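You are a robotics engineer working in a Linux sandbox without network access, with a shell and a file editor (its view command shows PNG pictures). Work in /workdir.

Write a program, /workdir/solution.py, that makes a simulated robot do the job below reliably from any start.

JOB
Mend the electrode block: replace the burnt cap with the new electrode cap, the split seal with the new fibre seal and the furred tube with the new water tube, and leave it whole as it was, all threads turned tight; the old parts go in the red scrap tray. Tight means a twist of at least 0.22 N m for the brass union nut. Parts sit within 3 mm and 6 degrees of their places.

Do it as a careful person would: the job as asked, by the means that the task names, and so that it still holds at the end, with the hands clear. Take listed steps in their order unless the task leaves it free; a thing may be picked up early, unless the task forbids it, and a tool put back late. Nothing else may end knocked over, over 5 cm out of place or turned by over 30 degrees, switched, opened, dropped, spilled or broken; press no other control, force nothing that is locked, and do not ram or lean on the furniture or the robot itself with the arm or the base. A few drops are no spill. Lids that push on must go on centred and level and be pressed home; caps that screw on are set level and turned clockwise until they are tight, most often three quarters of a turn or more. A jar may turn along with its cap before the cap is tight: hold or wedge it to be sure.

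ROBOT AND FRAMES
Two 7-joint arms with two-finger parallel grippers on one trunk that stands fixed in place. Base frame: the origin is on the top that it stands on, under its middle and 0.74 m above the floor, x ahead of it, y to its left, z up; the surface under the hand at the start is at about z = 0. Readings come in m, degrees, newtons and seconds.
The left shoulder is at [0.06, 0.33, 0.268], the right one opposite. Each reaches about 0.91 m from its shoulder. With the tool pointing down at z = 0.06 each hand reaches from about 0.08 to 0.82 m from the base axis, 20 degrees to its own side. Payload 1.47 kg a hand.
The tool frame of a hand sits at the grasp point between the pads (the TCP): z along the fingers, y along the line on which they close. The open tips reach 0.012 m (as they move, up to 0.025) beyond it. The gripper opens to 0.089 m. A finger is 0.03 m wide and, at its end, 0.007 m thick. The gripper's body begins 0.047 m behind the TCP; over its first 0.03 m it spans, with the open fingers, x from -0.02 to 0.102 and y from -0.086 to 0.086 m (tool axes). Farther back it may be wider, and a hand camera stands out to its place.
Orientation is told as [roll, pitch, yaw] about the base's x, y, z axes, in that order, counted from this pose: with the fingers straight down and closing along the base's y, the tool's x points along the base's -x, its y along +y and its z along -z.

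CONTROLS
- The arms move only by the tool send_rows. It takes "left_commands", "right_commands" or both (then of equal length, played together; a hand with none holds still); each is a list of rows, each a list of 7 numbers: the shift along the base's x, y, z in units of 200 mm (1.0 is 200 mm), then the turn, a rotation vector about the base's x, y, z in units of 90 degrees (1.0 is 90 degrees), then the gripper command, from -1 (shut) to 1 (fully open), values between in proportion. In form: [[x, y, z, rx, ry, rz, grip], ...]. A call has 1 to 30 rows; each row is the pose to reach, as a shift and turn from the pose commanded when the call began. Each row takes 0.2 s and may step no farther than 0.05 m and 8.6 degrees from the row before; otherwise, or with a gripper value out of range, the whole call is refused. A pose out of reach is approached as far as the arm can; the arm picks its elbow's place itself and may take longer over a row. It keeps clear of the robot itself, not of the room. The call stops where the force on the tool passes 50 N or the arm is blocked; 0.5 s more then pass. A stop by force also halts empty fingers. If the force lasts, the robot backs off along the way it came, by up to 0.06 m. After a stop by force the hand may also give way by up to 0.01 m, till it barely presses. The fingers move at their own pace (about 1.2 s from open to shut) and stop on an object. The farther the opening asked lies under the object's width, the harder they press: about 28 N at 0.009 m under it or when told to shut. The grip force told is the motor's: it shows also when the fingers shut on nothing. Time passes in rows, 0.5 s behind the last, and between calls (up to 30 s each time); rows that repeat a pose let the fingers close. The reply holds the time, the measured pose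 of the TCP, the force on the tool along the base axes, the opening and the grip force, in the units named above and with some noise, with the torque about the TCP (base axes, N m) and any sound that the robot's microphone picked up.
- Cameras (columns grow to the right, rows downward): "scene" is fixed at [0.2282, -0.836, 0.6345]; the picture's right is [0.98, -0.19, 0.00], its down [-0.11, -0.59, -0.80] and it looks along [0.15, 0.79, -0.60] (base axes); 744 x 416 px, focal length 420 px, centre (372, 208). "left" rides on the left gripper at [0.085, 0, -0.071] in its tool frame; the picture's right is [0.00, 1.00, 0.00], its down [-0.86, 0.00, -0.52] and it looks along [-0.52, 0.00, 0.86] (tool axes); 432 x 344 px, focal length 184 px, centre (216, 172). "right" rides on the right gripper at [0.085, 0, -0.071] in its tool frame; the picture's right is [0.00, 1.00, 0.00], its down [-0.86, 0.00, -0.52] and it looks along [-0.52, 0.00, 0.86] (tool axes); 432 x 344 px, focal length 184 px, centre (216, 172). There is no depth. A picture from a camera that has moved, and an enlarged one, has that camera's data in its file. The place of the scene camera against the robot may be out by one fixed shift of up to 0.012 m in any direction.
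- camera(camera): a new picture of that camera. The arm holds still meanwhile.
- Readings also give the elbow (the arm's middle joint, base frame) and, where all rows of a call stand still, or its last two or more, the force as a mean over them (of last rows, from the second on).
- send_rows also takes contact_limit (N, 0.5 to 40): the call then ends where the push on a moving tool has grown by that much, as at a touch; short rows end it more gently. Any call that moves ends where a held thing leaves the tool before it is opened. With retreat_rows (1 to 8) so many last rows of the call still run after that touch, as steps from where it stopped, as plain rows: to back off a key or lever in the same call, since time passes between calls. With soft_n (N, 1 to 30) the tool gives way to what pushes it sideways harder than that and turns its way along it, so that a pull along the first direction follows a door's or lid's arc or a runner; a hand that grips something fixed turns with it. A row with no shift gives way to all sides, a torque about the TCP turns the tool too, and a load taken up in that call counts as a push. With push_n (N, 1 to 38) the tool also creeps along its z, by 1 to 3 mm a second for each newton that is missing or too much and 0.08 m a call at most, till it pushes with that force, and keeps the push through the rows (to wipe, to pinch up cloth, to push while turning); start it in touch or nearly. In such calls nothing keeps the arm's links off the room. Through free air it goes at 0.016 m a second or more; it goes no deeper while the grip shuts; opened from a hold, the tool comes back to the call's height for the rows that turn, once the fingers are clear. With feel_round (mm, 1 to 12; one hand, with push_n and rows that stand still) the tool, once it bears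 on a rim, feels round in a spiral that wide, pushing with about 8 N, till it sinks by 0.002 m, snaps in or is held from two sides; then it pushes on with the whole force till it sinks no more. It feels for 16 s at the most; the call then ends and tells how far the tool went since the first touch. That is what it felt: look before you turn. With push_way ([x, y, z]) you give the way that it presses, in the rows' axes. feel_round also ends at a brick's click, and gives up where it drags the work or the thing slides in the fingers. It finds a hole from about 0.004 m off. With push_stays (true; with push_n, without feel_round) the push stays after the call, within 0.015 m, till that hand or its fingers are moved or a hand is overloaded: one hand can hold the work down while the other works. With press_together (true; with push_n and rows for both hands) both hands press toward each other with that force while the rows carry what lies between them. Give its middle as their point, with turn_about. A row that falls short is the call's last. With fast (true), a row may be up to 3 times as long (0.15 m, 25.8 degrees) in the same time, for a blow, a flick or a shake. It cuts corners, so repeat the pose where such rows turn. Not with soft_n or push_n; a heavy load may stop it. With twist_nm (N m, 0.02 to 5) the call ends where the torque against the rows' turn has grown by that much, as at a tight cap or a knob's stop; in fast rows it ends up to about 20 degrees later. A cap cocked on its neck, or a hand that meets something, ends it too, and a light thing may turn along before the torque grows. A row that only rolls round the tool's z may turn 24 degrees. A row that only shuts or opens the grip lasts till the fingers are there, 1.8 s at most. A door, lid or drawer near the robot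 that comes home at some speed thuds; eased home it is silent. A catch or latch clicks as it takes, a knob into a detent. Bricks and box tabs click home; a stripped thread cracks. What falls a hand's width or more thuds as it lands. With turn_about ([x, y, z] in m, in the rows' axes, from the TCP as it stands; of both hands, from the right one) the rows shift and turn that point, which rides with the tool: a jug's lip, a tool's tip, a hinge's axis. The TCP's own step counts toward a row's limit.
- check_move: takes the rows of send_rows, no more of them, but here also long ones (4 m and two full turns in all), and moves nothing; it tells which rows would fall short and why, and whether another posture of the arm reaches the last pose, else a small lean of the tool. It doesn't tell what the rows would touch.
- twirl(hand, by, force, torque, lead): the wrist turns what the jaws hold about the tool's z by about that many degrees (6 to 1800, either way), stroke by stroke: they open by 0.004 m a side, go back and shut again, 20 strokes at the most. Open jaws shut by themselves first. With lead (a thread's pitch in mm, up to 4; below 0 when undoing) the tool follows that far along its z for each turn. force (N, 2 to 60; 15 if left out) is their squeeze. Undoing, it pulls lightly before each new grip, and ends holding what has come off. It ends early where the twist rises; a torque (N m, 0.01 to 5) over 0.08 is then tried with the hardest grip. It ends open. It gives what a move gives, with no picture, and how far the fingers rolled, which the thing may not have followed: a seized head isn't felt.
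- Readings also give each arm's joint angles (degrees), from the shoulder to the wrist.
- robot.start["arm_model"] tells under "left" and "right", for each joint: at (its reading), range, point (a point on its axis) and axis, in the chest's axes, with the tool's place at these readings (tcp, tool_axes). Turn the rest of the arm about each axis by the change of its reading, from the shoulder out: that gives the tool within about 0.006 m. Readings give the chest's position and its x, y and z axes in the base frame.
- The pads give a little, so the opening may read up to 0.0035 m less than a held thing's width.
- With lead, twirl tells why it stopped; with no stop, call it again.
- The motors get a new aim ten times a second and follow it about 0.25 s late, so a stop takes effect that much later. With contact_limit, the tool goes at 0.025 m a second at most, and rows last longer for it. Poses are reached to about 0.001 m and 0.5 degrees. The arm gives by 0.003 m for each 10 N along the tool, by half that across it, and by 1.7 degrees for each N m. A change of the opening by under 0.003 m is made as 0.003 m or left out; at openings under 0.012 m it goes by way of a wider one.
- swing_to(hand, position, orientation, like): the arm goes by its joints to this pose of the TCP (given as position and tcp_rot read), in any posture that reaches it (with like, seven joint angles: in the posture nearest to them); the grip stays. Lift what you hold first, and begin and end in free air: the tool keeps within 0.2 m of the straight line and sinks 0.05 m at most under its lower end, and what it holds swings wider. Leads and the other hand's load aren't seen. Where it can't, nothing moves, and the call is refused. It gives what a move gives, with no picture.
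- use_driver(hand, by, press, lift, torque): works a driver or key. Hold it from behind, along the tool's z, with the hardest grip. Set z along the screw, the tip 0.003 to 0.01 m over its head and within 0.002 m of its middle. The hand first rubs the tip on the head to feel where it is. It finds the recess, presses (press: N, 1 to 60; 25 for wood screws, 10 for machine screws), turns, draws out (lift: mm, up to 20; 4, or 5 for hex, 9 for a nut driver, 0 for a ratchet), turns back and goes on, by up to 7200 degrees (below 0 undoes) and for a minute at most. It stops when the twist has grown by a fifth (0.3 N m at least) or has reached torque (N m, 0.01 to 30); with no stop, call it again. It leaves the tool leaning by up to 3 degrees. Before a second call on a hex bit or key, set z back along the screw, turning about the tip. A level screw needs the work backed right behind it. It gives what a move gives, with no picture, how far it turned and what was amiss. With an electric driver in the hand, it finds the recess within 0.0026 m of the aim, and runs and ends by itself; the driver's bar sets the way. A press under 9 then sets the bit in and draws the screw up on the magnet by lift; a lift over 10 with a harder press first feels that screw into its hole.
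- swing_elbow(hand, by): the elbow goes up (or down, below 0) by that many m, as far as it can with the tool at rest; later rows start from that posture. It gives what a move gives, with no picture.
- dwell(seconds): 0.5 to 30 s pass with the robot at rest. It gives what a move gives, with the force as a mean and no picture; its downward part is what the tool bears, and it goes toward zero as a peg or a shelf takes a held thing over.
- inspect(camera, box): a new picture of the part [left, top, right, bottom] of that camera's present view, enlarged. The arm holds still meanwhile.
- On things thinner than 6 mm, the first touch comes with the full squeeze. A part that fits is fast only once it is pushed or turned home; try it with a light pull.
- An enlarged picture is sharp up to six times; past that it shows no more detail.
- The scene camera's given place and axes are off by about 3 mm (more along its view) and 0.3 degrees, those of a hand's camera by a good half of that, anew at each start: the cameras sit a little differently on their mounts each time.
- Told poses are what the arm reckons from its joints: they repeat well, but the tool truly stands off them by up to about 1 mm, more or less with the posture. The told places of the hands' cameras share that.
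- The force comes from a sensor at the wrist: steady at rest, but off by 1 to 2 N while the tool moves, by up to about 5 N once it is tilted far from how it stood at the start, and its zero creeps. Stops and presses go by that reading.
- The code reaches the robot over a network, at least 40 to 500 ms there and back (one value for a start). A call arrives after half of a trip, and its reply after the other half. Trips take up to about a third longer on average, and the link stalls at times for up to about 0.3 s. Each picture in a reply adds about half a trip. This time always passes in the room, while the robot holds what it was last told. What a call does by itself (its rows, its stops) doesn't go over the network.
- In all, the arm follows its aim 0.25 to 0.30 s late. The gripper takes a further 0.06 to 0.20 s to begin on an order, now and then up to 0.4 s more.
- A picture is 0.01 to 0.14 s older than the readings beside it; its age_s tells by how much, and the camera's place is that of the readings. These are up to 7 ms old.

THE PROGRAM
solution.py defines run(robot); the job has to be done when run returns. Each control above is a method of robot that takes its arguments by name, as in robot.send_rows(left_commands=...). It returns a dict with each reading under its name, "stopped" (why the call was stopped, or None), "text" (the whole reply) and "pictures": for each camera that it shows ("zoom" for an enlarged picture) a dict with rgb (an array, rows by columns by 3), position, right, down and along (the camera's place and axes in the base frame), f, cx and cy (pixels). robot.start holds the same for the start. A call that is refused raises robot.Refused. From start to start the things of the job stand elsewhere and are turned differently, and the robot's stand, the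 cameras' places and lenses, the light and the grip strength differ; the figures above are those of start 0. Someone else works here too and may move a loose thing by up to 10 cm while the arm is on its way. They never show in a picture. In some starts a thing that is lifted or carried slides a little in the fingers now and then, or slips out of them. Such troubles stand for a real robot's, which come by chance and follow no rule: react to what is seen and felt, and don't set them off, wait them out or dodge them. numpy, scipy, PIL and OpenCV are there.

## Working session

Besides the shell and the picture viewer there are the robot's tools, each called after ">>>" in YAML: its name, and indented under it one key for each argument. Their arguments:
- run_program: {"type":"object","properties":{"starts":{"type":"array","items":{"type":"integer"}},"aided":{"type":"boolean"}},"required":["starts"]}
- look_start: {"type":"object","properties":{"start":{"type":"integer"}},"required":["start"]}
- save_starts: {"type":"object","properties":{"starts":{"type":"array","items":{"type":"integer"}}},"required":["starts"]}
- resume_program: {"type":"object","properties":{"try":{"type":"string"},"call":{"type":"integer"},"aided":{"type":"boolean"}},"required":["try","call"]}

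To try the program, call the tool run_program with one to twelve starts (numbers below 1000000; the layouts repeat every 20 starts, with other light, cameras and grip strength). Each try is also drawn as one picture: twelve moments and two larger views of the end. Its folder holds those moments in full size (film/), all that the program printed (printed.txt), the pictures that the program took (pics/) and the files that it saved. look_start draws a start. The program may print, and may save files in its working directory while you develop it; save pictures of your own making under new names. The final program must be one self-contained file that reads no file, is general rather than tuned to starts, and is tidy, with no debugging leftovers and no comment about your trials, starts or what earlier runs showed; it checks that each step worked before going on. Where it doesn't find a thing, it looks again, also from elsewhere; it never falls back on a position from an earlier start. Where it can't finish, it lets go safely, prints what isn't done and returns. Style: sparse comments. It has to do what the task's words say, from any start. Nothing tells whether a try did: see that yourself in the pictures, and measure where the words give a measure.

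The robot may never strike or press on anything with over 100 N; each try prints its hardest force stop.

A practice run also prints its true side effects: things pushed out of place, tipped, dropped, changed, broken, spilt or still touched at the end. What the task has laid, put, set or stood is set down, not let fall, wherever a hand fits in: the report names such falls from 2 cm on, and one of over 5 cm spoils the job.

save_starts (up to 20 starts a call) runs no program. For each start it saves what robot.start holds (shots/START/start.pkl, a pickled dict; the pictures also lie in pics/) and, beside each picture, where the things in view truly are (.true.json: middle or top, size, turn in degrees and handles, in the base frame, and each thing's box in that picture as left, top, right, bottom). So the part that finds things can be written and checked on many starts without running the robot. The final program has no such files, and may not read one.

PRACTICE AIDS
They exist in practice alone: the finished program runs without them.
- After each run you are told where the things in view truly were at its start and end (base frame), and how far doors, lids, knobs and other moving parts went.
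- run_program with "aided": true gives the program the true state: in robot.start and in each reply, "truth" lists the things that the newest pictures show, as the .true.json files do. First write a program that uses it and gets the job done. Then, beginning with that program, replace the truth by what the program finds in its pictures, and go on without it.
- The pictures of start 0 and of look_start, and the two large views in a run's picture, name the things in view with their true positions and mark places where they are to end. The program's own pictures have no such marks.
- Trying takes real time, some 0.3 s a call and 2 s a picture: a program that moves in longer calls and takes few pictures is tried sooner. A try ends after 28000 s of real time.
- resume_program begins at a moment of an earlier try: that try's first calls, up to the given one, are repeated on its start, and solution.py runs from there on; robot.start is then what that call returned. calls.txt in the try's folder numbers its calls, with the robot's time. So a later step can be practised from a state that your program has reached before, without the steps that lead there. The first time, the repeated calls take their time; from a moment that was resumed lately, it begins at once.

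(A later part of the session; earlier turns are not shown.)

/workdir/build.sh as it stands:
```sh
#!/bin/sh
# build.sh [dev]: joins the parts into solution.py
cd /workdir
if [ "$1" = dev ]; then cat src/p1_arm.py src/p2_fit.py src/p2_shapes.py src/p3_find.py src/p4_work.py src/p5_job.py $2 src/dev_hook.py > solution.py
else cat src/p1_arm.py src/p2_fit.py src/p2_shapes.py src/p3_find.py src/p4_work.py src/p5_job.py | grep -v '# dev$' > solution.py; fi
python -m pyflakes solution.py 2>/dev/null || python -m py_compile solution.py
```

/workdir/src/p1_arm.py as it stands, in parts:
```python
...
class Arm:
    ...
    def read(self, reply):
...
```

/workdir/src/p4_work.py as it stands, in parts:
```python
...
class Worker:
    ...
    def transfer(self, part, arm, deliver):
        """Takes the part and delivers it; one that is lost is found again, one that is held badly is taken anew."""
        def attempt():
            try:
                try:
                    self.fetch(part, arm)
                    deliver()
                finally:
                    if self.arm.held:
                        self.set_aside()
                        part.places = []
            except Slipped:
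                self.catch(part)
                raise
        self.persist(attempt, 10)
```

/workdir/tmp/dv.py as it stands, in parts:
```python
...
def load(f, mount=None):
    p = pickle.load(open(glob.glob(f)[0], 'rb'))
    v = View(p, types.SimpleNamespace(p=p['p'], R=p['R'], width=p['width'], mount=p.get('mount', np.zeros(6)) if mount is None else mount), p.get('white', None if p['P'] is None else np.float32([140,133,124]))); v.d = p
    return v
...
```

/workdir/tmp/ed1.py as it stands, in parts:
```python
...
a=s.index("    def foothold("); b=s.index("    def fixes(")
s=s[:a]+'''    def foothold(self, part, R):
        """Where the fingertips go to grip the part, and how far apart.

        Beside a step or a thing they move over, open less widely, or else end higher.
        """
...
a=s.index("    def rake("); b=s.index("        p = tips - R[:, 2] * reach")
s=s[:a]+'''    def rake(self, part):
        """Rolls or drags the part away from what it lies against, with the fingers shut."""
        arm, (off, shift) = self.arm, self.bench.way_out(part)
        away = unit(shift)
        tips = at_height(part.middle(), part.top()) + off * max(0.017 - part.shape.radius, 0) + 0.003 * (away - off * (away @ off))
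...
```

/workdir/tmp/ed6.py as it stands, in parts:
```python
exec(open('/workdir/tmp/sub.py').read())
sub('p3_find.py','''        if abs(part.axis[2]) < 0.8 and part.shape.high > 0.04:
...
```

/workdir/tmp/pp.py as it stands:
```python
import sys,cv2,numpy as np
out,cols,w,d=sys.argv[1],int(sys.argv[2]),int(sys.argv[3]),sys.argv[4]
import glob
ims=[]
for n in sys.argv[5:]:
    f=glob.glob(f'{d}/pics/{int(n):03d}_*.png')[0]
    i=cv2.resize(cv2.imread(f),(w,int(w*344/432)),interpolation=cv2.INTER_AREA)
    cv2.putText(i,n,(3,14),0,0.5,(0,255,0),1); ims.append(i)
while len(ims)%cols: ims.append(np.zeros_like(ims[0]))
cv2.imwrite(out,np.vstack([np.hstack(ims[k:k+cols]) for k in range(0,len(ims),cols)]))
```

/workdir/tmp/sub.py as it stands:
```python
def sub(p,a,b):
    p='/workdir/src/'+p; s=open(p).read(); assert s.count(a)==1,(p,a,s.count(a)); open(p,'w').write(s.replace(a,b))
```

```bash
cd /workdir; cat tmp/ends.py; python3 - <<'E'
import glob,pickle,re
for d in sorted(glob.glob('runs/0[4-7]*')):
    try: L=open(d+'/log.txt').read()
    except: continue
    if 'SLIP nut' not in L: continue
    fs=sorted(glob.glob(d+'/[0-9]*.pkl'))
    t={}
    for f in fs[-5:]:
        for o in pickle.load(open(f,'rb')).get('truth') or []:
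            if 'nut' in o['name']: t[round(o['middle'][1],2)]=(round(o['middle'][2],4),round(o.get('turn',o.get('turned',999))))
    if t: print(d[5:], [t[k] for k in sorted(t,reverse=True)])
E
```

```text
import sys,glob,cv2,numpy as np
ims=[]
for d in sys.argv[1:]:
    f=sorted(glob.glob(d+'/film/*.png'))[-1]; im=cv2.imread(f); h=cv2.cvtColor(im,cv2.COLOR_BGR2HSV)
    m=(((h[...,0]<4)|(h[...,0]>176))&(h[...,1]>150)&(h[...,2]>70)).astype(np.uint8)
    n,l,st,c=cv2.connectedComponentsWithStats(cv2.morphologyEx(m,cv2.MORPH_OPEN,np.ones((3,3))))
    k=1+np.argmax(st[1:,4]) if n>1 else 0; x,y=c[k].astype(int); r=im.shape[1]//13
    im=np.pad(im,((r,r),(r,r),(0,0)))[y:y+2*r,x:x+2*r]; im=cv2.resize(im,(210,210),interpolation=cv2.INTER_CUBIC)
    cv2.putText(im,d.split('start')[1],(3,14),0,0.5,(0,255,0),1); ims.append(im)
while len(ims)%7: ims.append(ims[0]*0)
cv2.imwrite('tmp/a.png',np.vstack([np.hstack(ims[k:k+7]) for k in range(0,len(ims),7)]))Traceback (most recent call last):
  File "<stdin>", line 10, in <module>
KeyError: 'middle'
```

```bash
cd /workdir; python3 - <<'E'
import glob,cv2,numpy as np,json
ims=[]
for s in range(90,100):
    d=f'runs/079_start{s}'
    fs=sorted(glob.glob(d+'/pics/*_right.png'))
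    i=cv2.imread(fs[-1]); cv2.putText(i,f'{s} {fs[-1][-13:]}',(3,14),0,0.5,(0,255,0),1); ims.append(cv2.resize(i,(380,302)))
cv2.imwrite('tmp/b.png',np.vstack([np.hstack(ims[:5]),np.hstack(ims[5:])]))
E
python3 tmp/ends.py runs/079_start9*; ls runs/079_start90/film
```

```text
00_0s.png
01_47s.png
02_72s.png
03_107s.png
04_132s.png
05_189s.png
06_234s.png
07_330s.png
08_410s.png
09_568s.png
10_665s.png
11_756s.png
```

View /workdir/tmp/b.png

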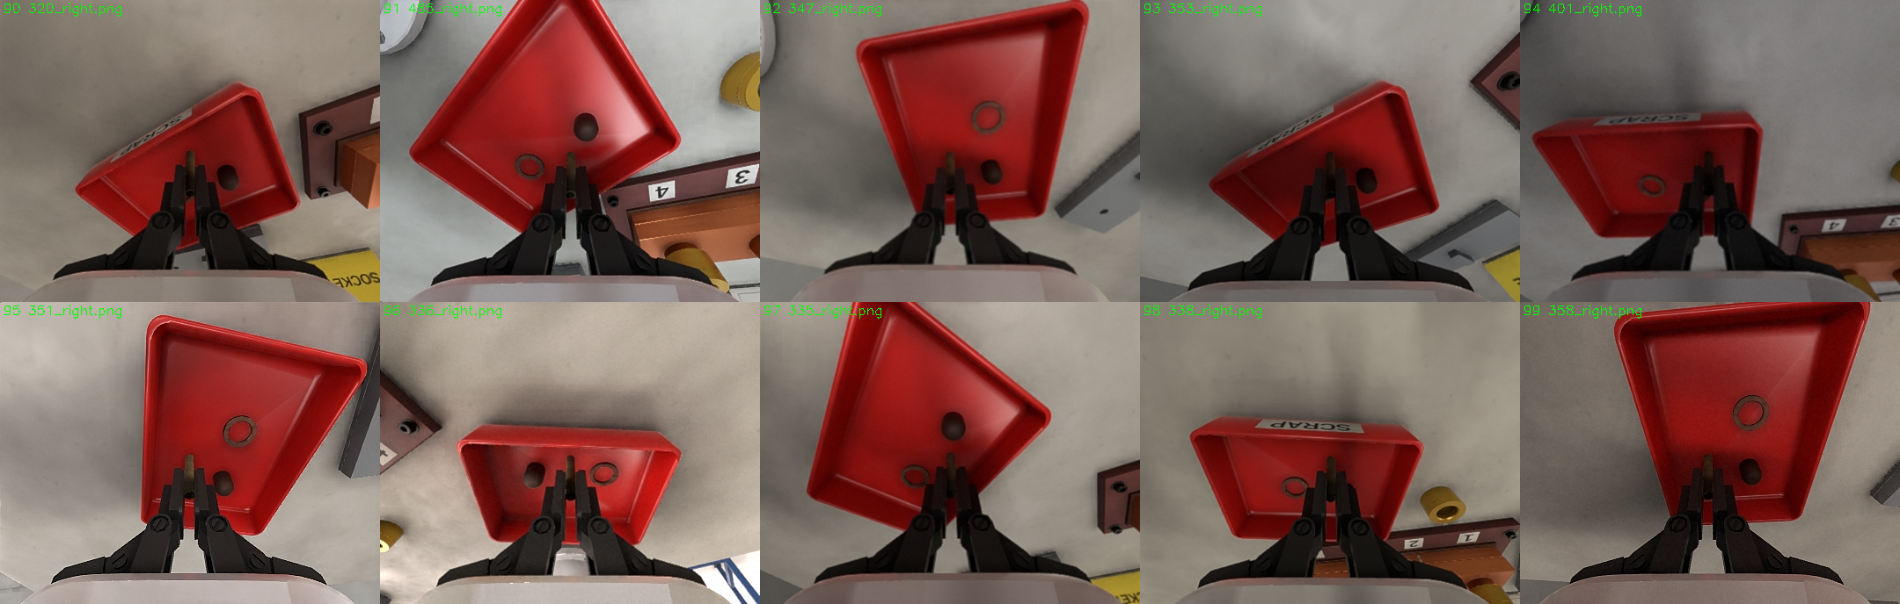

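View /workdir/tmp/a.png

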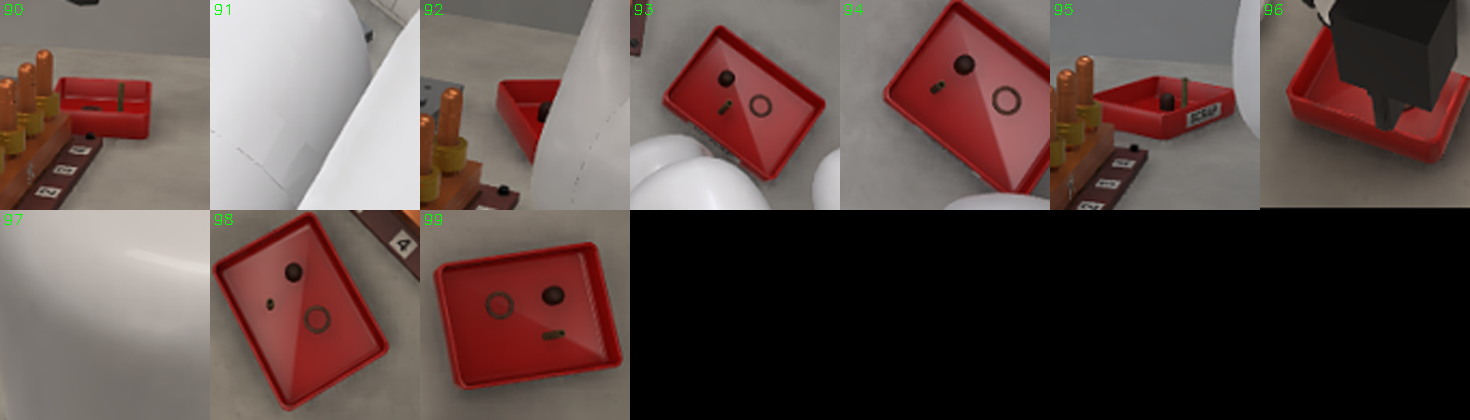

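```bash
cd /workdir; python3 - <<'E'
import glob,pickle,re
first=True
for d in sorted(glob.glob('runs/0[4-7]*')):
    try: L=open(d+'/log.txt').read()
    except: continue
    if 'SLIP nut' not in L: continue
    fs=sorted(glob.glob(d+'/[0-9]*.pkl'))
    t={}
    for f in fs[-5:]:
        for o in pickle.load(open(f,'rb')).get('truth') or []:
            if 'union nut' in o['name']:
                if first: print(o); first=False
                pos=[v for k,v in o.items() if isinstance(v,(list,tuple)) and len(v)==3][0]
                t[round(pos[1],2)]=(round(pos[2],4),[round(v) for k,v in o.items() if 'turn' in k or 'yaw' in k])
    if t: print(d[5:], [t[k] for k in sorted(t,reverse=True)][1:3])
E
ls runs/079_start90/pics/*_right.png | tail -2; ls runs/079_start91/pics | grep png | sed -n 44,110p | tr '\n' ' '
```

```text
{'name': 'brass union nut', 'centre': [0.4, 0.105, 0.065], 'size': [0.038, 0.038, 0.022], 'yaw': -90.0, 'tilt': 0, 'foot_top_z': [0.054, 0.076]}
044_start2 [(0.065, [-90]), (0.065, [-90])]
044_start3 [(0.117, [6]), (0.065, [-90])]
044_start4 [(0.065, [175]), (0.011, [106])]
044_start5 [(0.065, [133]), (0.065, [172])]
044_start9 [(0.065, [132]), (0.065, [128])]
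050_start14 [(0.011, [-88]), (0.065, [-90])]
050_start16 [(0.065, [86]), (0.065, [151])]
050_start18 [(0.065, [128]), (0.065, [143])]
053_start1 [(0.065, [-110]), (0.011, [108])]
053_start12 [(0.065, [156]), (0.065, [31])]
053_start8 [(0.065, [130]), (0.011, [108])]
060_start10 [(0.065, [130]), (0.065, [-125])]
060_start2 [(0.065, [-48]), (0.011, [109])]
060_start5 [(0.065, [12]), (0.011, [108])]
069_start0 [(0.065, [178]), (0.065, [146])]
069_start11 [(0.065, [139]), (0.065, [-49])]
069_start16 [(0.065, [147]), (0.065, [152])]
069_start3 [(0.065, [133]), (0.065, [2])]
069_start7 [(0.011, [-93]), (0.065, [-90])]
072_start1 [(0.065, [-116]), (0.065, [132])]
072_start12 [(0.065, [133]), (0.065, [-4])]
072_start14 [(0.065, [42]), (0.011, [107])]
072_start4 [(0.065, [140]), (0.081, [-140])]
072_start6 [(0.065, [0]), (0.065, [129])]
077_start12 [(0.065, [150]), (0.065, [138])]
runs/079_start90/pics/316_right.png
runs/079_start90/pics/320_right.png
195_zoom.png 205_zoom.png 207_zoom.png 211_zoom.png 213_zoom.png 215_zoom.png 219_zoom.png 232_zoom.png 234_zoom.png 237_zoom.png 254_zoom.png 256_zoom.png 259_zoom.png 267_zoom.png 269_zoom.png 272_zoom.png 284_zoom.png 287_zoom.png 289_zoom.png 306_zoom.png 308_zoom.png 311_zoom.png 323_zoom.png 325_zoom.png 331_zoom.png 341_zoom.png 348_zoom.png 355_zoom.png 364_zoom.png 367_zoom.png 369_zoom.png 372_zoom.png 374_zoom.png 376_zoom.png 379_zoom.png 387_zoom.png 429_zoom.png 432_zoom.png 434_zoom.png 436_zoom.png 438_zoom.png 458_zoom.png 464_zoom.png 474_zoom.png 476_zoom.png 482_right.png 485_right.png 491_zoom.png 498_zoom.png 506_zoom.png 508_zoom.png 510_zoom.png 520_zoom.png 526_zoom.png 533_zoom.png 571_zoom.png 573_zoom.png 575_zoom.png 581_zoom.png 587_zoom.png 
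```

```bash
cd /workdir; python3 tmp/pp.py tmp/a.png 6 300 runs/079_start91 211 213 215 219 232 234 237 254 256 259 267 269 272 284 287 289 306 308 311 323 325 331 341 348; python3 tmp/pp.py tmp/b.png 1 500 runs/079_start90 316
```

```text
(no output)
```

View /workdir/tmp/a.png

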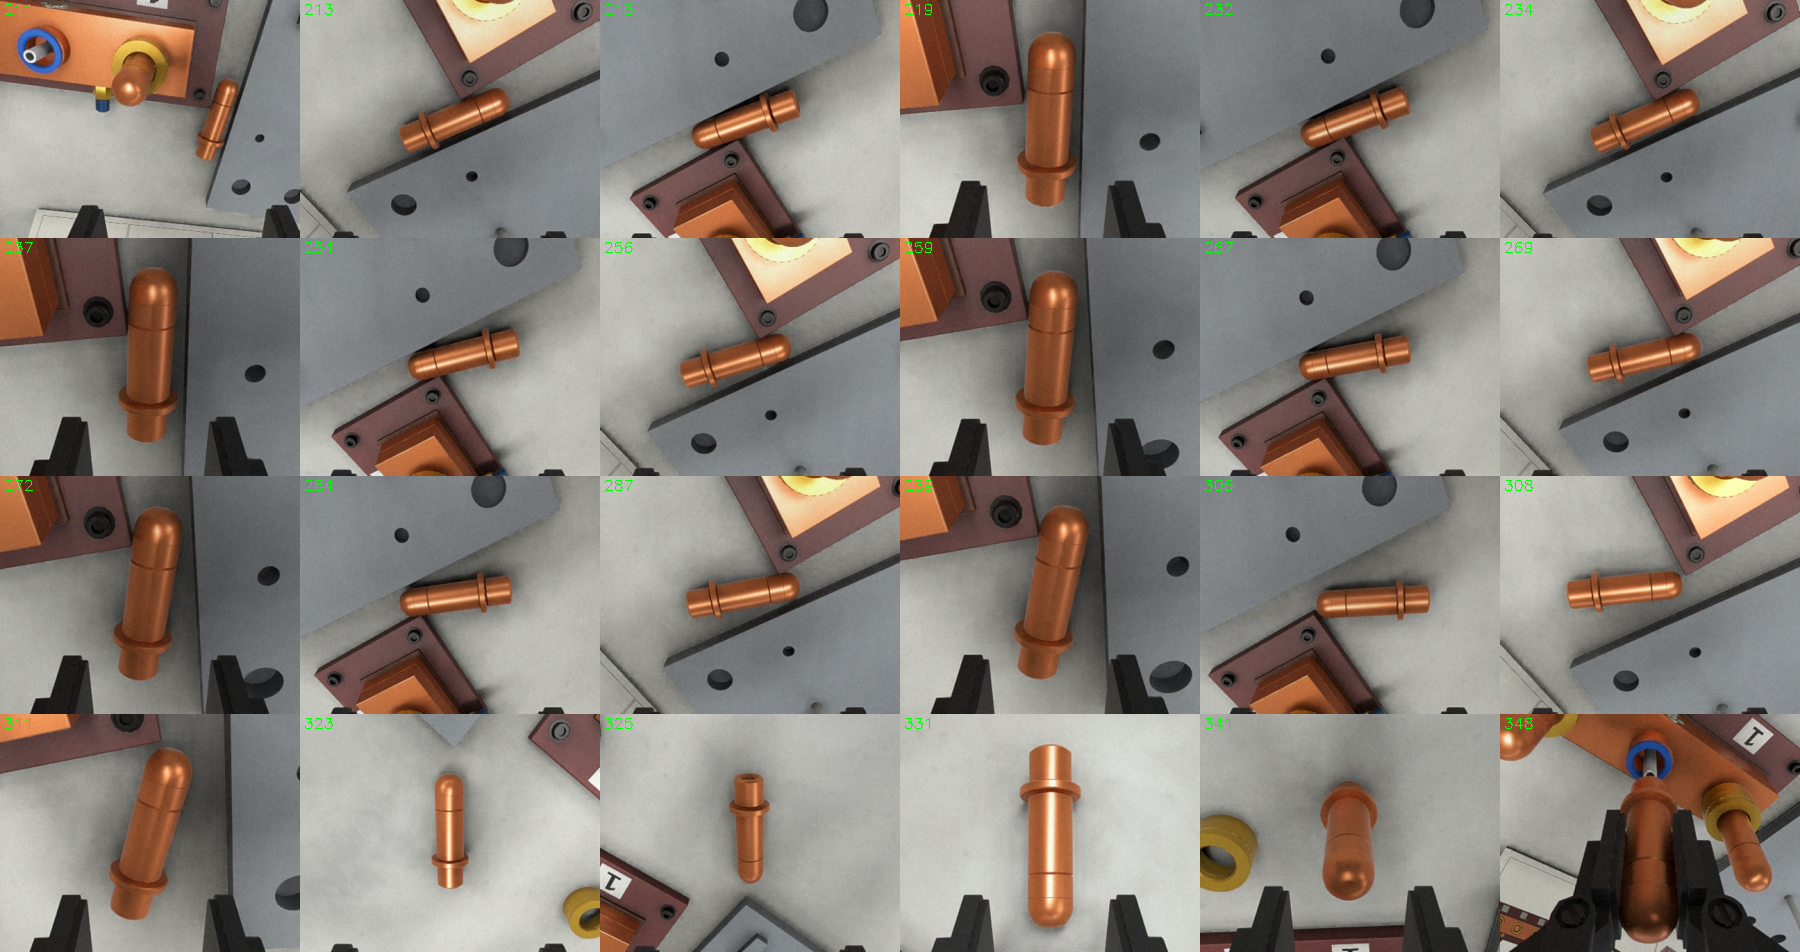

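View /workdir/tmp/b.png

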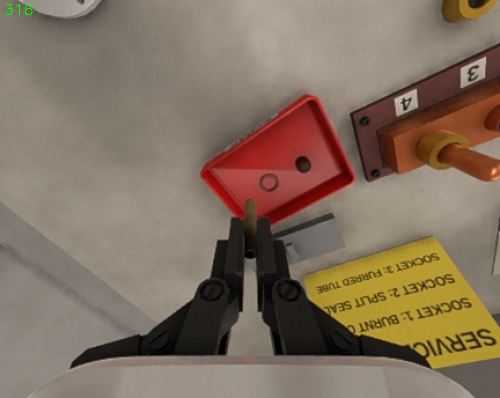

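```bash
cd /workdir; cp solution.py keep/final_v14.py; awk 'length>132 {print FILENAME": "FNR": "$0}' solution.py | cut -c1-200; sed -i 's/self.persist(attempt, 10)/self.persist(attempt, 14)/' src/p4_work.py; grep -n "persist(attempt" src/p4_work.py
```

```text
solution.py: 375:         cloud = np.random.default_rng(0).uniform([-self.radius, -self.radius, self.low], [self.radius, self.radius, self.high], (1500, 3))
461:        self.persist(attempt, 14)
```

```bash
cd /workdir; python3 - <<'E'
exec(open('/workdir/tmp/sub.py').read())
sub('p2_fit.py', '''        cloud = np.random.default_rng(0).uniform([-self.radius, -self.radius, self.low], [self.radius, self.radius, self.high], (1500, 3))
''', '''        box = [-self.radius, -self.radius, self.low], [self.radius, self.radius, self.high]
        cloud = np.random.default_rng(0).uniform(*box, (1500, 3))
''')
E
./build.sh; diff keep/final_v14.py solution.py | cut -c1-120; cp -r src keep/src_v15; cp solution.py keep/final_v15.py
```

```text
375c375,376
<         cloud = np.random.default_rng(0).uniform([-self.radius, -self.radius, self.low], [self.radius, self.radius, se
---
>         box = [-self.radius, -self.radius, self.low], [self.radius, self.radius, self.high]
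>         cloud = np.random.default_rng(0).uniform(*box, (1500, 3))
1398c1399
<         self.persist(attempt, 10)
---
>         self.persist(attempt, 14)
```

>>> run_program:
  starts: [100,101,102,103,104,105,106,107,108,109]

```text
start 100: the program ran to its end; ended at 794 s after 412 calls; force stops 0; side effects: none; picture: runs/080_start100/film.png
truly, at the start (base frame, m): electrode shank middle [0.35, 0.005, 0.081], turned -90.0 degrees; fibre seal middle [0.266, 0.318, 0.028], turned -116.0 degrees; electrode shank middle [0.35, -0.065, 0.081], turned -90.0 degrees; water tube middle [0.35, 0.211, 0.032], turned -116.0 degrees; electrode shank middle [0.35, -0.135, 0.081], turned -90.0 degrees; electrode shank middle [0.35, -0.205, 0.081], turned -90.0 degrees; brass union nut middle [0.35, 0.005, 0.065], turned -90.0 degrees; electrode cap middle [0.211, 0.051, 0.011], turned -7.0 degrees; brass union nut middle [0.35, -0.065, 0.065], turned -90.0 degrees; electrode cap middle [0.35, -0.065, 0.117], turned -90.0 degrees; brass union nut middle [0.35, -0.135, 0.065], turned -90.0 degrees; electrode cap middle [0.35, -0.135, 0.117], turned -90.0 degrees; brass union nut middle [0.35, -0.205, 0.065], turned -90.0 degrees; electrode cap middle [0.35, -0.205, 0.117], turned -90.0 degrees; burnt cap middle [0.35, 0.005, 0.117], turned -90.0 degrees; scrap tray top [0.257, -0.368, 0.004], turned -117.0 degrees
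truly, at the end (base frame, m): electrode shank middle [0.35, 0.005, 0.081], turned -90.0 degrees; fibre seal middle [0.35, -0.065, 0.064], turned 137.0 degrees; electrode shank middle [0.35, -0.065, 0.081], turned -94.0 degrees; water tube middle [0.35, -0.135, 0.056], turned -128.0 degrees; electrode shank middle [0.35, -0.136, 0.081], turned -92.0 degrees; electrode shank middle [0.35, -0.205, 0.081], turned -90.0 degrees; brass union nut middle [0.35, 0.005, 0.065], turned -90.0 degrees; electrode cap middle [0.35, 0.005, 0.117], turned 5.0 degrees; brass union nut middle [0.35, -0.065, 0.065], turned 32.0 degrees; electrode cap middle [0.35, -0.065, 0.117], turned -94.0 degrees; brass union nut middle [0.35, -0.135, 0.065], turned 145.0 degrees; electrode cap middle [0.35, -0.136, 0.117], turned -92.0 degrees; brass union nut middle [0.35, -0.205, 0.065], turned -90.0 degrees; electrode cap middle [0.35, -0.205, 0.117], turned -90.0 degrees; burnt cap middle [0.288, -0.344, 0.015], turned -148.0 degrees; split seal middle [0.262, -0.393, 0.006], turned -107.0 degrees
Trying again: the nut slipped.
Trying again: the nut slipped.
The block is mended.

start 101: the program ran to its end; ended at 801 s after 439 calls; force stops 0; side effects: none; picture: runs/080_start101/film.png
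truly, at the start (base frame, m): electrode shank middle [0.4, 0.155, 0.081], turned -90.0 degrees; fibre seal middle [0.225, 0.451, 0.028], turned -104.0 degrees; electrode shank middle [0.4, 0.085, 0.081], turned -90.0 degrees; water tube middle [0.328, 0.362, 0.032], turned -104.0 degrees; electrode shank middle [0.4, 0.015, 0.081], turned -90.0 degrees; electrode shank middle [0.4, -0.055, 0.081], turned -90.0 degrees; brass union nut middle [0.4, 0.155, 0.065], turned -90.0 degrees; electrode cap middle [0.508, -0.042, 0.011], turned 115.0 degrees; brass union nut middle [0.4, 0.085, 0.065], turned -90.0 degrees; electrode cap middle [0.4, 0.085, 0.117], turned -90.0 degrees; brass union nut middle [0.4, 0.015, 0.065], turned -90.0 degrees; electrode cap middle [0.4, 0.015, 0.117], turned -90.0 degrees; brass union nut middle [0.4, -0.055, 0.065], turned -90.0 degrees; electrode cap middle [0.4, -0.055, 0.117], turned -90.0 degrees; burnt cap middle [0.4, 0.155, 0.117], turned -90.0 degrees; scrap tray top [0.367, -0.247, 0.004], turned -109.0 degrees
truly, at the end (base frame, m): electrode shank middle [0.4, 0.155, 0.081], turned -90.0 degrees; fibre seal middle [0.4, 0.085, 0.064], turned 122.0 degrees; electrode shank middle [0.4, 0.085, 0.081], turned -97.0 degrees; electrode shank middle [0.4, 0.015, 0.081], turned -95.0 degrees; electrode shank middle [0.4, -0.055, 0.081], turned -90.0 degrees; brass union nut middle [0.4, 0.155, 0.065], turned -90.0 degrees; electrode cap middle [0.4, 0.155, 0.118], turned 108.0 degrees; brass union nut middle [0.4, 0.085, 0.065], turned -168.0 degrees; electrode cap middle [0.4, 0.085, 0.117], turned -97.0 degrees; brass union nut middle [0.4, 0.015, 0.065], turned 133.0 degrees; electrode cap middle [0.4, 0.015, 0.117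], turned -95.0 degrees; brass union nut middle [0.4, -0.055, 0.065], turned -90.0 degrees; electrode cap middle [0.4, -0.055, 0.117], turned -90.0 degrees; burnt cap middle [0.393, -0.218, 0.015], turned -146.0 degrees; scrap tray top [0.368, -0.247, 0.004], turned -109.0 degrees; grey parts board middle [0.307, 0.399, 0.013], turned -104.0 degrees
Trying again: the nut slipped.
Trying again: the nut was not between the fingers.
The block is mended.

start 102: the program ran to its end; ended at 690 s after 378 calls; force stops 0; side effects: none; picture: runs/080_start102/film.png
truly, at the start (base frame, m): electrode shank middle [0.4, 0.105, 0.081], turned -90.0 degrees; fibre seal middle [0.3, 0.35, 0.028], turned -86.0 degrees; electrode shank middle [0.4, 0.035, 0.081], turned -90.0 degrees; water tube middle [0.426, 0.299, 0.032], turned -86.0 degrees; electrode shank middle [0.4, -0.035, 0.081], turned -90.0 degrees; electrode shank middle [0.4, -0.105, 0.081], turned -90.0 degrees; brass union nut middle [0.4, 0.105, 0.065], turned -90.0 degrees; electrode cap middle [0.197, 0.367, 0.011], turned 102.0 degrees; brass union nut middle [0.4, 0.035, 0.065], turned -90.0 degrees; electrode cap middle [0.4, 0.035, 0.117], turned -90.0 degrees; brass union nut middle [0.4, -0.035, 0.065], turned -90.0 degrees; electrode cap middle [0.4, -0.035, 0.117], turned -90.0 degrees; brass union nut middle [0.4, -0.105, 0.065], turned -90.0 degrees; electrode cap middle [0.4, -0.105, 0.117], turned -90.0 degrees; burnt cap middle [0.4, 0.105, 0.117], turned -90.0 degrees; scrap tray top [0.307, -0.291, 0.004], turned -110.0 degrees
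truly, at the end (base frame, m): electrode shank middle [0.4, 0.105, 0.081], turned -90.0 degrees; fibre seal middle [0.4, 0.035, 0.064], turned 133.0 degrees; electrode shank middle [0.4, 0.035, 0.081], turned -98.0 degrees; water tube middle [0.4, -0.035, 0.056], turned -115.0 degrees; electrode shank middle [0.4, -0.035, 0.081], turned -92.0 degrees; electrode shank middle [0.4, -0.105, 0.081], turned -90.0 degrees; brass union nut middle [0.4, 0.105, 0.065], turned -90.0 degrees; electrode cap middle [0.4, 0.105, 0.117], turned -68.0 degrees; brass union nut middle [0.4, 0.035, 0.065], turned 134.0 degrees; electrode cap middle [0.4, 0.035, 0.117], turned -98.0 degrees; brass union nut middle [0.4, -0.035, 0.065], turned 132.0 degrees; electrode cap middle [0.4, -0.035, 0.117], turned -92.0 degrees; brass union nut middle [0.4, -0.105, 0.065], turned -90.0 degrees; electrode cap middle [0.4, -0.105, 0.117], turned -90.0 degrees; burnt cap middle [0.333, -0.262, 0.015], turned -143.0 degrees; split seal middle [0.314, -0.314, 0.006], turned -95.0 degrees
The block is mended.

start 103: the program ran to its end; ended at 872 s after 442 calls; force stops 0; side effects: none; picture: runs/080_start103/film.png
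truly, at the start (base frame, m): electrode shank middle [0.4, 0.105, 0.081], turned -90.0 degrees; fibre seal middle [0.244, 0.36, 0.028], turned -66.0 degrees; electrode shank middle [0.4, 0.035, 0.081], turned -90.0 degrees; water tube middle [0.38, 0.355, 0.032], turned -66.0 degrees; electrode shank middle [0.4, -0.035, 0.081], turned -90.0 degrees; electrode shank middle [0.4, -0.105, 0.081], turned -90.0 degrees; brass union nut middle [0.4, 0.105, 0.065], turned -90.0 degrees; electrode cap middle [0.308, -0.044, 0.011], turned 98.0 degrees; brass union nut middle [0.4, 0.035, 0.065], turned -90.0 degrees; electrode cap middle [0.4, 0.035, 0.117], turned -90.0 degrees; brass union nut middle [0.4, -0.035, 0.065], turned -90.0 degrees; electrode cap middle [0.4, -0.035, 0.117], turned -90.0 degrees; brass union nut middle [0.4, -0.105, 0.065], turned -90.0 degrees; electrode cap middle [0.4, -0.105, 0.117], turned -90.0 degrees; burnt cap middle [0.4, 0.105, 0.117], turned -90.0 degrees; scrap tray top [0.28, -0.272, 0.004], turned -104.0 degrees
truly, at the end (base frame, m): electrode shank middle [0.4, 0.105, 0.081], turned -90.0 degrees; fibre seal middle [0.4, 0.035, 0.064], turned 143.0 degrees; electrode shank middle [0.4, 0.035, 0.081], turned -100.0 degrees; water tube middle [0.4, -0.035, 0.056], turned -82.0 degrees; electrode shank middle [0.401, -0.035, 0.081], turned -94.0 degrees; electrode shank middle [0.4, -0.105, 0.081], turned -90.0 degrees; brass union nut middle [0.4, 0.105, 0.065], turned -90.0 degrees; electrode cap middle [0.4, 0.105, 0.117], turned 127.0 degrees; brass union nut middle [0.4, 0.035, 0.065], turned 131.0 degrees; electrode cap middle [0.4, 0.035, 0.117], turned -100.0 degrees; brass union nut middle [0.4, -0.035, 0.065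], turned 138.0 degrees; electrode cap middle [0.401, -0.035, 0.117], turned -94.0 degrees; brass union nut middle [0.4, -0.105, 0.065], turned -90.0 degrees; electrode cap middle [0.4, -0.105, 0.117], turned -90.0 degrees; burnt cap middle [0.303, -0.243, 0.015], turned -116.0 degrees; split seal middle [0.29, -0.296, 0.006], turned -90.0 degrees
Trying again: the burnt cap slipped.
The block is mended.

start 104: the program ran to its end; ended at 906 s after 434 calls; force stops 0; side effects: none; picture: runs/080_start104/film.png
truly, at the start (base frame, m): electrode shank middle [0.35, 0.055, 0.081], turned -90.0 degrees; fibre seal middle [0.275, 0.318, 0.028], turned -83.0 degrees; electrode shank middle [0.35, -0.015, 0.081], turned -90.0 degrees; water tube middle [0.404, 0.273, 0.032], turned -83.0 degrees; electrode shank middle [0.35, -0.085, 0.081], turned -90.0 degrees; electrode shank middle [0.35, -0.155, 0.081], turned -90.0 degrees; brass union nut middle [0.35, 0.055, 0.065], turned -90.0 degrees; electrode cap middle [0.235, -0.054, 0.011], turned -165.0 degrees; brass union nut middle [0.35, -0.015, 0.065], turned -90.0 degrees; electrode cap middle [0.35, -0.015, 0.117], turned -90.0 degrees; brass union nut middle [0.35, -0.085, 0.065], turned -90.0 degrees; electrode cap middle [0.35, -0.085, 0.117], turned -90.0 degrees; brass union nut middle [0.35, -0.155, 0.065], turned -90.0 degrees; electrode cap middle [0.35, -0.155, 0.117], turned -90.0 degrees; burnt cap middle [0.35, 0.055, 0.117], turned -90.0 degrees; scrap tray top [0.225, -0.273, 0.004], turned -68.0 degrees
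truly, at the end (base frame, m): electrode shank middle [0.35, 0.055, 0.081], turned -90.0 degrees; fibre seal middle [0.35, -0.015, 0.064], turned 140.0 degrees; electrode shank middle [0.35, -0.015, 0.081], turned -100.0 degrees; water tube middle [0.35, -0.085, 0.056], turned -104.0 degrees; electrode shank middle [0.35, -0.085, 0.081], turned -103.0 degrees; electrode shank middle [0.35, -0.155, 0.081], turned -90.0 degrees; brass union nut middle [0.35, 0.055, 0.065], turned -90.0 degrees; electrode cap middle [0.35, 0.055, 0.117], turned -146.0 degrees; brass union nut middle [0.35, -0.015, 0.065], turned 140.0 degrees; electrode cap middle [0.35, -0.015, 0.117], turned -100.0 degrees; brass union nut middle [0.35, -0.085, 0.065], turned 145.0 degrees; electrode cap middle [0.35, -0.085, 0.117], turned -103.0 degrees; brass union nut middle [0.35, -0.155, 0.065], turned -90.0 degrees; electrode cap middle [0.35, -0.155, 0.117], turned -90.0 degrees; burnt cap middle [0.254, -0.298, 0.015], turned 98.0 degrees; scrap tray top [0.226, -0.272, 0.004], turned -68.0 degrees
Trying again: the shank slipped.
The block is mended.

start 105: the program ran to its end; ended at 754 s after 390 calls; force stops 0; side effects: none; picture: runs/080_start105/film.png
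truly, at the start (base frame, m): electrode shank middle [0.4, 0.105, 0.081], turned -90.0 degrees; fibre seal middle [0.221, 0.365, 0.028], turned -85.0 degrees; electrode shank middle [0.4, 0.035, 0.081], turned -90.0 degrees; water tube middle [0.348, 0.316, 0.032], turned -85.0 degrees; electrode shank middle [0.4, -0.035, 0.081], turned -90.0 degrees; electrode shank middle [0.4, -0.105, 0.081], turned -90.0 degrees; brass union nut middle [0.4, 0.105, 0.065], turned -90.0 degrees; electrode cap middle [0.226, 0.052, 0.011], turned -164.0 degrees; brass union nut middle [0.4, 0.035, 0.065], turned -90.0 degrees; electrode cap middle [0.4, 0.035, 0.117], turned -90.0 degrees; brass union nut middle [0.4, -0.035, 0.065], turned -90.0 degrees; electrode cap middle [0.4, -0.035, 0.117], turned -90.0 degrees; brass union nut middle [0.4, -0.105, 0.065], turned -90.0 degrees; electrode cap middle [0.4, -0.105, 0.117], turned -90.0 degrees; burnt cap middle [0.4, 0.105, 0.117], turned -90.0 degrees; scrap tray top [0.288, -0.273, 0.004], turned -108.0 degrees
truly, at the end (base frame, m): electrode shank middle [0.4, 0.105, 0.081], turned -90.0 degrees; fibre seal middle [0.4, 0.035, 0.064], turned 151.0 degrees; electrode shank middle [0.4, 0.035, 0.081], turned -97.0 degrees; water tube middle [0.4, -0.035, 0.056], turned -115.0 degrees; electrode shank middle [0.4, -0.035, 0.081], turned -92.0 degrees; electrode shank middle [0.4, -0.105, 0.081], turned -90.0 degrees; brass union nut middle [0.4, 0.105, 0.065], turned -90.0 degrees; electrode cap middle [0.4, 0.105, 0.117], turned -138.0 degrees; brass union nut middle [0.4, 0.035, 0.065], turned 133.0 degrees; electrode cap middle [0.4, 0.035, 0.117], turned -97.0 degrees; brass union nut middle [0.4, -0.035, 0.065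], turned 136.0 degrees; electrode cap middle [0.4, -0.035, 0.117], turned -92.0 degrees; brass union nut middle [0.4, -0.105, 0.065], turned -90.0 degrees; electrode cap middle [0.4, -0.105, 0.117], turned -90.0 degrees; burnt cap middle [0.313, -0.245, 0.015], turned -144.0 degrees; split seal middle [0.296, -0.298, 0.006], turned -95.0 degrees
The block is mended.

start 106: the program ran to its end; ended at 792 s after 443 calls; force stops 0; side effects: none; picture: runs/080_start106/film.png
truly, at the start (base frame, m): electrode shank middle [0.35, 0.205, 0.081], turned -90.0 degrees; fibre seal middle [0.26, 0.5, 0.028], turned -95.0 degrees; electrode shank middle [0.35, 0.135, 0.081], turned -90.0 degrees; water tube middle [0.377, 0.43, 0.032], turned -95.0 degrees; electrode shank middle [0.35, 0.065, 0.081], turned -90.0 degrees; electrode shank middle [0.35, -0.005, 0.081], turned -90.0 degrees; brass union nut middle [0.35, 0.205, 0.065], turned -90.0 degrees; electrode cap middle [0.101, 0.175, 0.011], turned -65.0 degrees; brass union nut middle [0.35, 0.135, 0.065], turned -90.0 degrees; electrode cap middle [0.35, 0.135, 0.117], turned -90.0 degrees; brass union nut middle [0.35, 0.065, 0.065], turned -90.0 degrees; electrode cap middle [0.35, 0.065, 0.117], turned -90.0 degrees; brass union nut middle [0.35, -0.005, 0.065], turned -90.0 degrees; electrode cap middle [0.35, -0.005, 0.117], turned -90.0 degrees; burnt cap middle [0.35, 0.205, 0.117], turned -90.0 degrees; scrap tray top [0.243, -0.22, 0.004], turned -77.0 degrees
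truly, at the end (base frame, m): electrode shank middle [0.35, 0.205, 0.081], turned -90.0 degrees; fibre seal middle [0.35, 0.135, 0.064], turned 136.0 degrees; electrode shank middle [0.35, 0.135, 0.081], turned -94.0 degrees; water tube middle [0.35, 0.065, 0.056], turned 140.0 degrees; electrode shank middle [0.35, 0.064, 0.081], turned -94.0 degrees; electrode shank middle [0.35, -0.005, 0.081], turned -90.0 degrees; brass union nut middle [0.35, 0.205, 0.065], turned -90.0 degrees; electrode cap middle [0.35, 0.205, 0.117], turned -130.0 degrees; brass union nut middle [0.35, 0.135, 0.065], turned 131.0 degrees; electrode cap middle [0.35, 0.135, 0.117], turned -94.0 degrees; brass union nut middle [0.35, 0.065, 0.065], turned 130.0 degrees; electrode cap middle [0.35, 0.064, 0.117], turned -94.0 degrees; brass union nut middle [0.35, -0.005, 0.065], turned -90.0 degrees; electrode cap middle [0.35, -0.005, 0.117], turned -90.0 degrees; burnt cap middle [0.251, -0.183, 0.015], turned -124.0 degrees; split seal middle [0.263, -0.236, 0.006], turned -64.0 degrees
Trying again: the tube slipped.
Trying again: there is no room to stand a part up.
The block is mended.

start 107: the program ran to its end; ended at 775 s after 418 calls; force stops 0; side effects: none; picture: runs/080_start107/film.png
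truly, at the start (base frame, m): electrode shank middle [0.4, 0.005, 0.081], turned -90.0 degrees; fibre seal middle [0.233, 0.302, 0.028], turned -107.0 degrees; electrode shank middle [0.4, -0.065, 0.081], turned -90.0 degrees; water tube middle [0.332, 0.209, 0.032], turned -107.0 degrees; electrode shank middle [0.4, -0.135, 0.081], turned -90.0 degrees; electrode shank middle [0.4, -0.205, 0.081], turned -90.0 degrees; brass union nut middle [0.4, 0.005, 0.065], turned -90.0 degrees; electrode cap middle [0.502, -0.174, 0.011], turned -145.0 degrees; brass union nut middle [0.4, -0.065, 0.065], turned -90.0 degrees; electrode cap middle [0.4, -0.065, 0.117], turned -90.0 degrees; brass union nut middle [0.4, -0.135, 0.065], turned -90.0 degrees; electrode cap middle [0.4, -0.135, 0.117], turned -90.0 degrees; brass union nut middle [0.4, -0.205, 0.065], turned -90.0 degrees; electrode cap middle [0.4, -0.205, 0.117], turned -90.0 degrees; burnt cap middle [0.4, 0.005, 0.117], turned -90.0 degrees; scrap tray top [0.23, -0.37, 0.004], turned -89.0 degrees
truly, at the end (base frame, m): electrode shank middle [0.4, 0.005, 0.081], turned -90.0 degrees; fibre seal middle [0.4, -0.065, 0.064], turned 148.0 degrees; electrode shank middle [0.4, -0.065, 0.081], turned -93.0 degrees; electrode shank middle [0.4, -0.134, 0.081], turned -93.0 degrees; electrode shank middle [0.4, -0.205, 0.081], turned -90.0 degrees; brass union nut middle [0.4, 0.005, 0.065], turned -90.0 degrees; electrode cap middle [0.4, 0.005, 0.118], turned -175.0 degrees; brass union nut middle [0.4, -0.065, 0.065], turned 139.0 degrees; electrode cap middle [0.4, -0.065, 0.117], turned -93.0 degrees; brass union nut middle [0.4, -0.135, 0.065], turned 146.0 degrees; electrode cap middle [0.4,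 -0.134, 0.117], turned -93.0 degrees; brass union nut middle [0.4, -0.205, 0.065], turned -90.0 degrees; electrode cap middle [0.4, -0.205, 0.117], turned -90.0 degrees; burnt cap middle [0.25, -0.405, 0.015], turned 73.0 degrees; red scrap tray middle [0.232, -0.37, 0.018], turned -89.0 degrees
The block is mended.

start 108: the program ran to its end; ended at 762 s after 409 calls; force stops 0; side effects: none; picture: runs/080_start108/film.png
truly, at the start (base frame, m): electrode shank middle [0.4, 0.155, 0.081], turned -90.0 degrees; fibre seal middle [0.329, 0.439, 0.028], turned -86.0 degrees; electrode shank middle [0.4, 0.085, 0.081], turned -90.0 degrees; water tube middle [0.455, 0.387, 0.032], turned -86.0 degrees; electrode shank middle [0.4, 0.015, 0.081], turned -90.0 degrees; electrode shank middle [0.4, -0.055, 0.081], turned -90.0 degrees; brass union nut middle [0.4, 0.155, 0.065], turned -90.0 degrees; electrode cap middle [0.17, 0.376, 0.011], turned -38.0 degrees; brass union nut middle [0.4, 0.085, 0.065], turned -90.0 degrees; electrode cap middle [0.4, 0.085, 0.117], turned -90.0 degrees; brass union nut middle [0.4, 0.015, 0.065], turned -90.0 degrees; electrode cap middle [0.4, 0.015, 0.117], turned -90.0 degrees; brass union nut middle [0.4, -0.055, 0.065], turned -90.0 degrees; electrode cap middle [0.4, -0.055, 0.117], turned -90.0 degrees; burnt cap middle [0.4, 0.155, 0.117], turned -90.0 degrees; scrap tray top [0.233, -0.185, 0.004], turned -94.0 degrees
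truly, at the end (base frame, m): electrode shank middle [0.4, 0.155, 0.081], turned -90.0 degrees; fibre seal middle [0.4, 0.085, 0.064], turned 134.0 degrees; electrode shank middle [0.4, 0.085, 0.081], turned -99.0 degrees; water tube middle [0.4, 0.015, 0.056], turned -126.0 degrees; electrode shank middle [0.4, 0.015, 0.081], turned -94.0 degrees; electrode shank middle [0.4, -0.055, 0.081], turned -90.0 degrees; brass union nut middle [0.4, 0.155, 0.065], turned -90.0 degrees; electrode cap middle [0.4, 0.155, 0.117], turned 150.0 degrees; brass union nut middle [0.4, 0.085, 0.065], turned 130.0 degrees; electrode cap middle [0.4, 0.085, 0.117], turned -99.0 degrees; brass union nut middle [0.4, 0.015, 0.065], turned 131.0 degrees; electrode cap middle [0.4, 0.015, 0.117], turned -94.0 degrees; brass union nut middle [0.4, -0.055, 0.065], turned -90.0 degrees; electrode cap middle [0.4, -0.055, 0.117], turned -90.0 degrees; burnt cap middle [0.252, -0.152, 0.015], turned -132.0 degrees; split seal middle [0.247, -0.207, 0.006], turned -82.0 degrees
The block is mended.

start 109: the program ran to its end; ended at 792 s after 407 calls; force stops 0; side effects: none; picture: runs/080_start109/film.png
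truly, at the start (base frame, m): electrode shank middle [0.4, 0.105, 0.081], turned -90.0 degrees; fibre seal middle [0.322, 0.337, 0.028], turned -71.0 degrees; electrode shank middle [0.4, 0.035, 0.081], turned -90.0 degrees; water tube middle [0.457, 0.319, 0.032], turned -71.0 degrees; electrode shank middle [0.4, -0.035, 0.081], turned -90.0 degrees; electrode shank middle [0.4, -0.105, 0.081], turned -90.0 degrees; brass union nut middle [0.4, 0.105, 0.065], turned -90.0 degrees; electrode cap middle [0.547, -0.096, 0.011], turned 77.0 degrees; brass union nut middle [0.4, 0.035, 0.065], turned -90.0 degrees; electrode cap middle [0.4, 0.035, 0.117], turned -90.0 degrees; brass union nut middle [0.4, -0.035, 0.065], turned -90.0 degrees; electrode cap middle [0.4, -0.035, 0.117], turned -90.0 degrees; brass union nut middle [0.4, -0.105, 0.065], turned -90.0 degrees; electrode cap middle [0.4, -0.105, 0.117], turned -90.0 degrees; burnt cap middle [0.4, 0.105, 0.117], turned -90.0 degrees; scrap tray top [0.343, -0.324, 0.004], turned -92.0 degrees
truly, at the end (base frame, m): electrode shank middle [0.4, 0.105, 0.081], turned -90.0 degrees; fibre seal middle [0.4, 0.035, 0.064], turned 135.0 degrees; electrode shank middle [0.4, 0.035, 0.081], turned -98.0 degrees; water tube middle [0.4, -0.035, 0.056], turned -102.0 degrees; electrode shank middle [0.4, -0.035, 0.081], turned -94.0 degrees; electrode shank middle [0.4, -0.105, 0.081], turned -90.0 degrees; brass union nut middle [0.4, 0.105, 0.065], turned -90.0 degrees; brass union nut middle [0.4, 0.035, 0.065], turned 133.0 degrees; electrode cap middle [0.4, 0.035, 0.117], turned -98.0 degrees; brass union nut middle [0.4, -0.035, 0.065], turned 136.0 degrees; electrode cap middle [0.4, -0.035, 0.117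], turned -94.0 degrees; brass union nut middle [0.4, -0.105, 0.065], turned -90.0 degrees; electrode cap middle [0.4, -0.105, 0.117], turned -90.0 degrees; burnt cap middle [0.362, -0.291, 0.015], turned -130.0 degrees
The block is mended.
```

```bash
cd /workdir; python3 - <<'E'
import glob,cv2,numpy as np,json
def lab(f,t,size=(300,239)):
    i=cv2.resize(cv2.imread(f),size); cv2.putText(i,t,(3,14),0,0.5,(0,255,0),1); return i
rows=[]
for grp in (range(100,105),range(105,110)):
    rows.append(np.hstack([lab(sorted(glob.glob(f'runs/080_start{s}/pics/*_right.png'))[-2],str(s)) for s in grp]))
    rows.append(np.hstack([lab(sorted(glob.glob(f'runs/080_start{s}/pics/*_right.png'))[-1],str(s)) for s in grp]))
cv2.imwrite('tmp/b.png',np.vstack(rows))
z=sorted(glob.glob('runs/080_start109/pics/*_zoom.png'))[-5:]
r=[np.hstack([lab(f,'109 '+f[-12:-9]) for f in z])]
z=sorted(glob.glob('runs/080_start106/pics/*_zoom.png'))[-25:-10]
for k in range(0,15,5): r.append(np.hstack([lab(f,'106 '+f[-12:-9]) for f in z[k:k+5]]))
cv2.imwrite('tmp/a.png',np.vstack(r))
E
```

```text
(no output)
```

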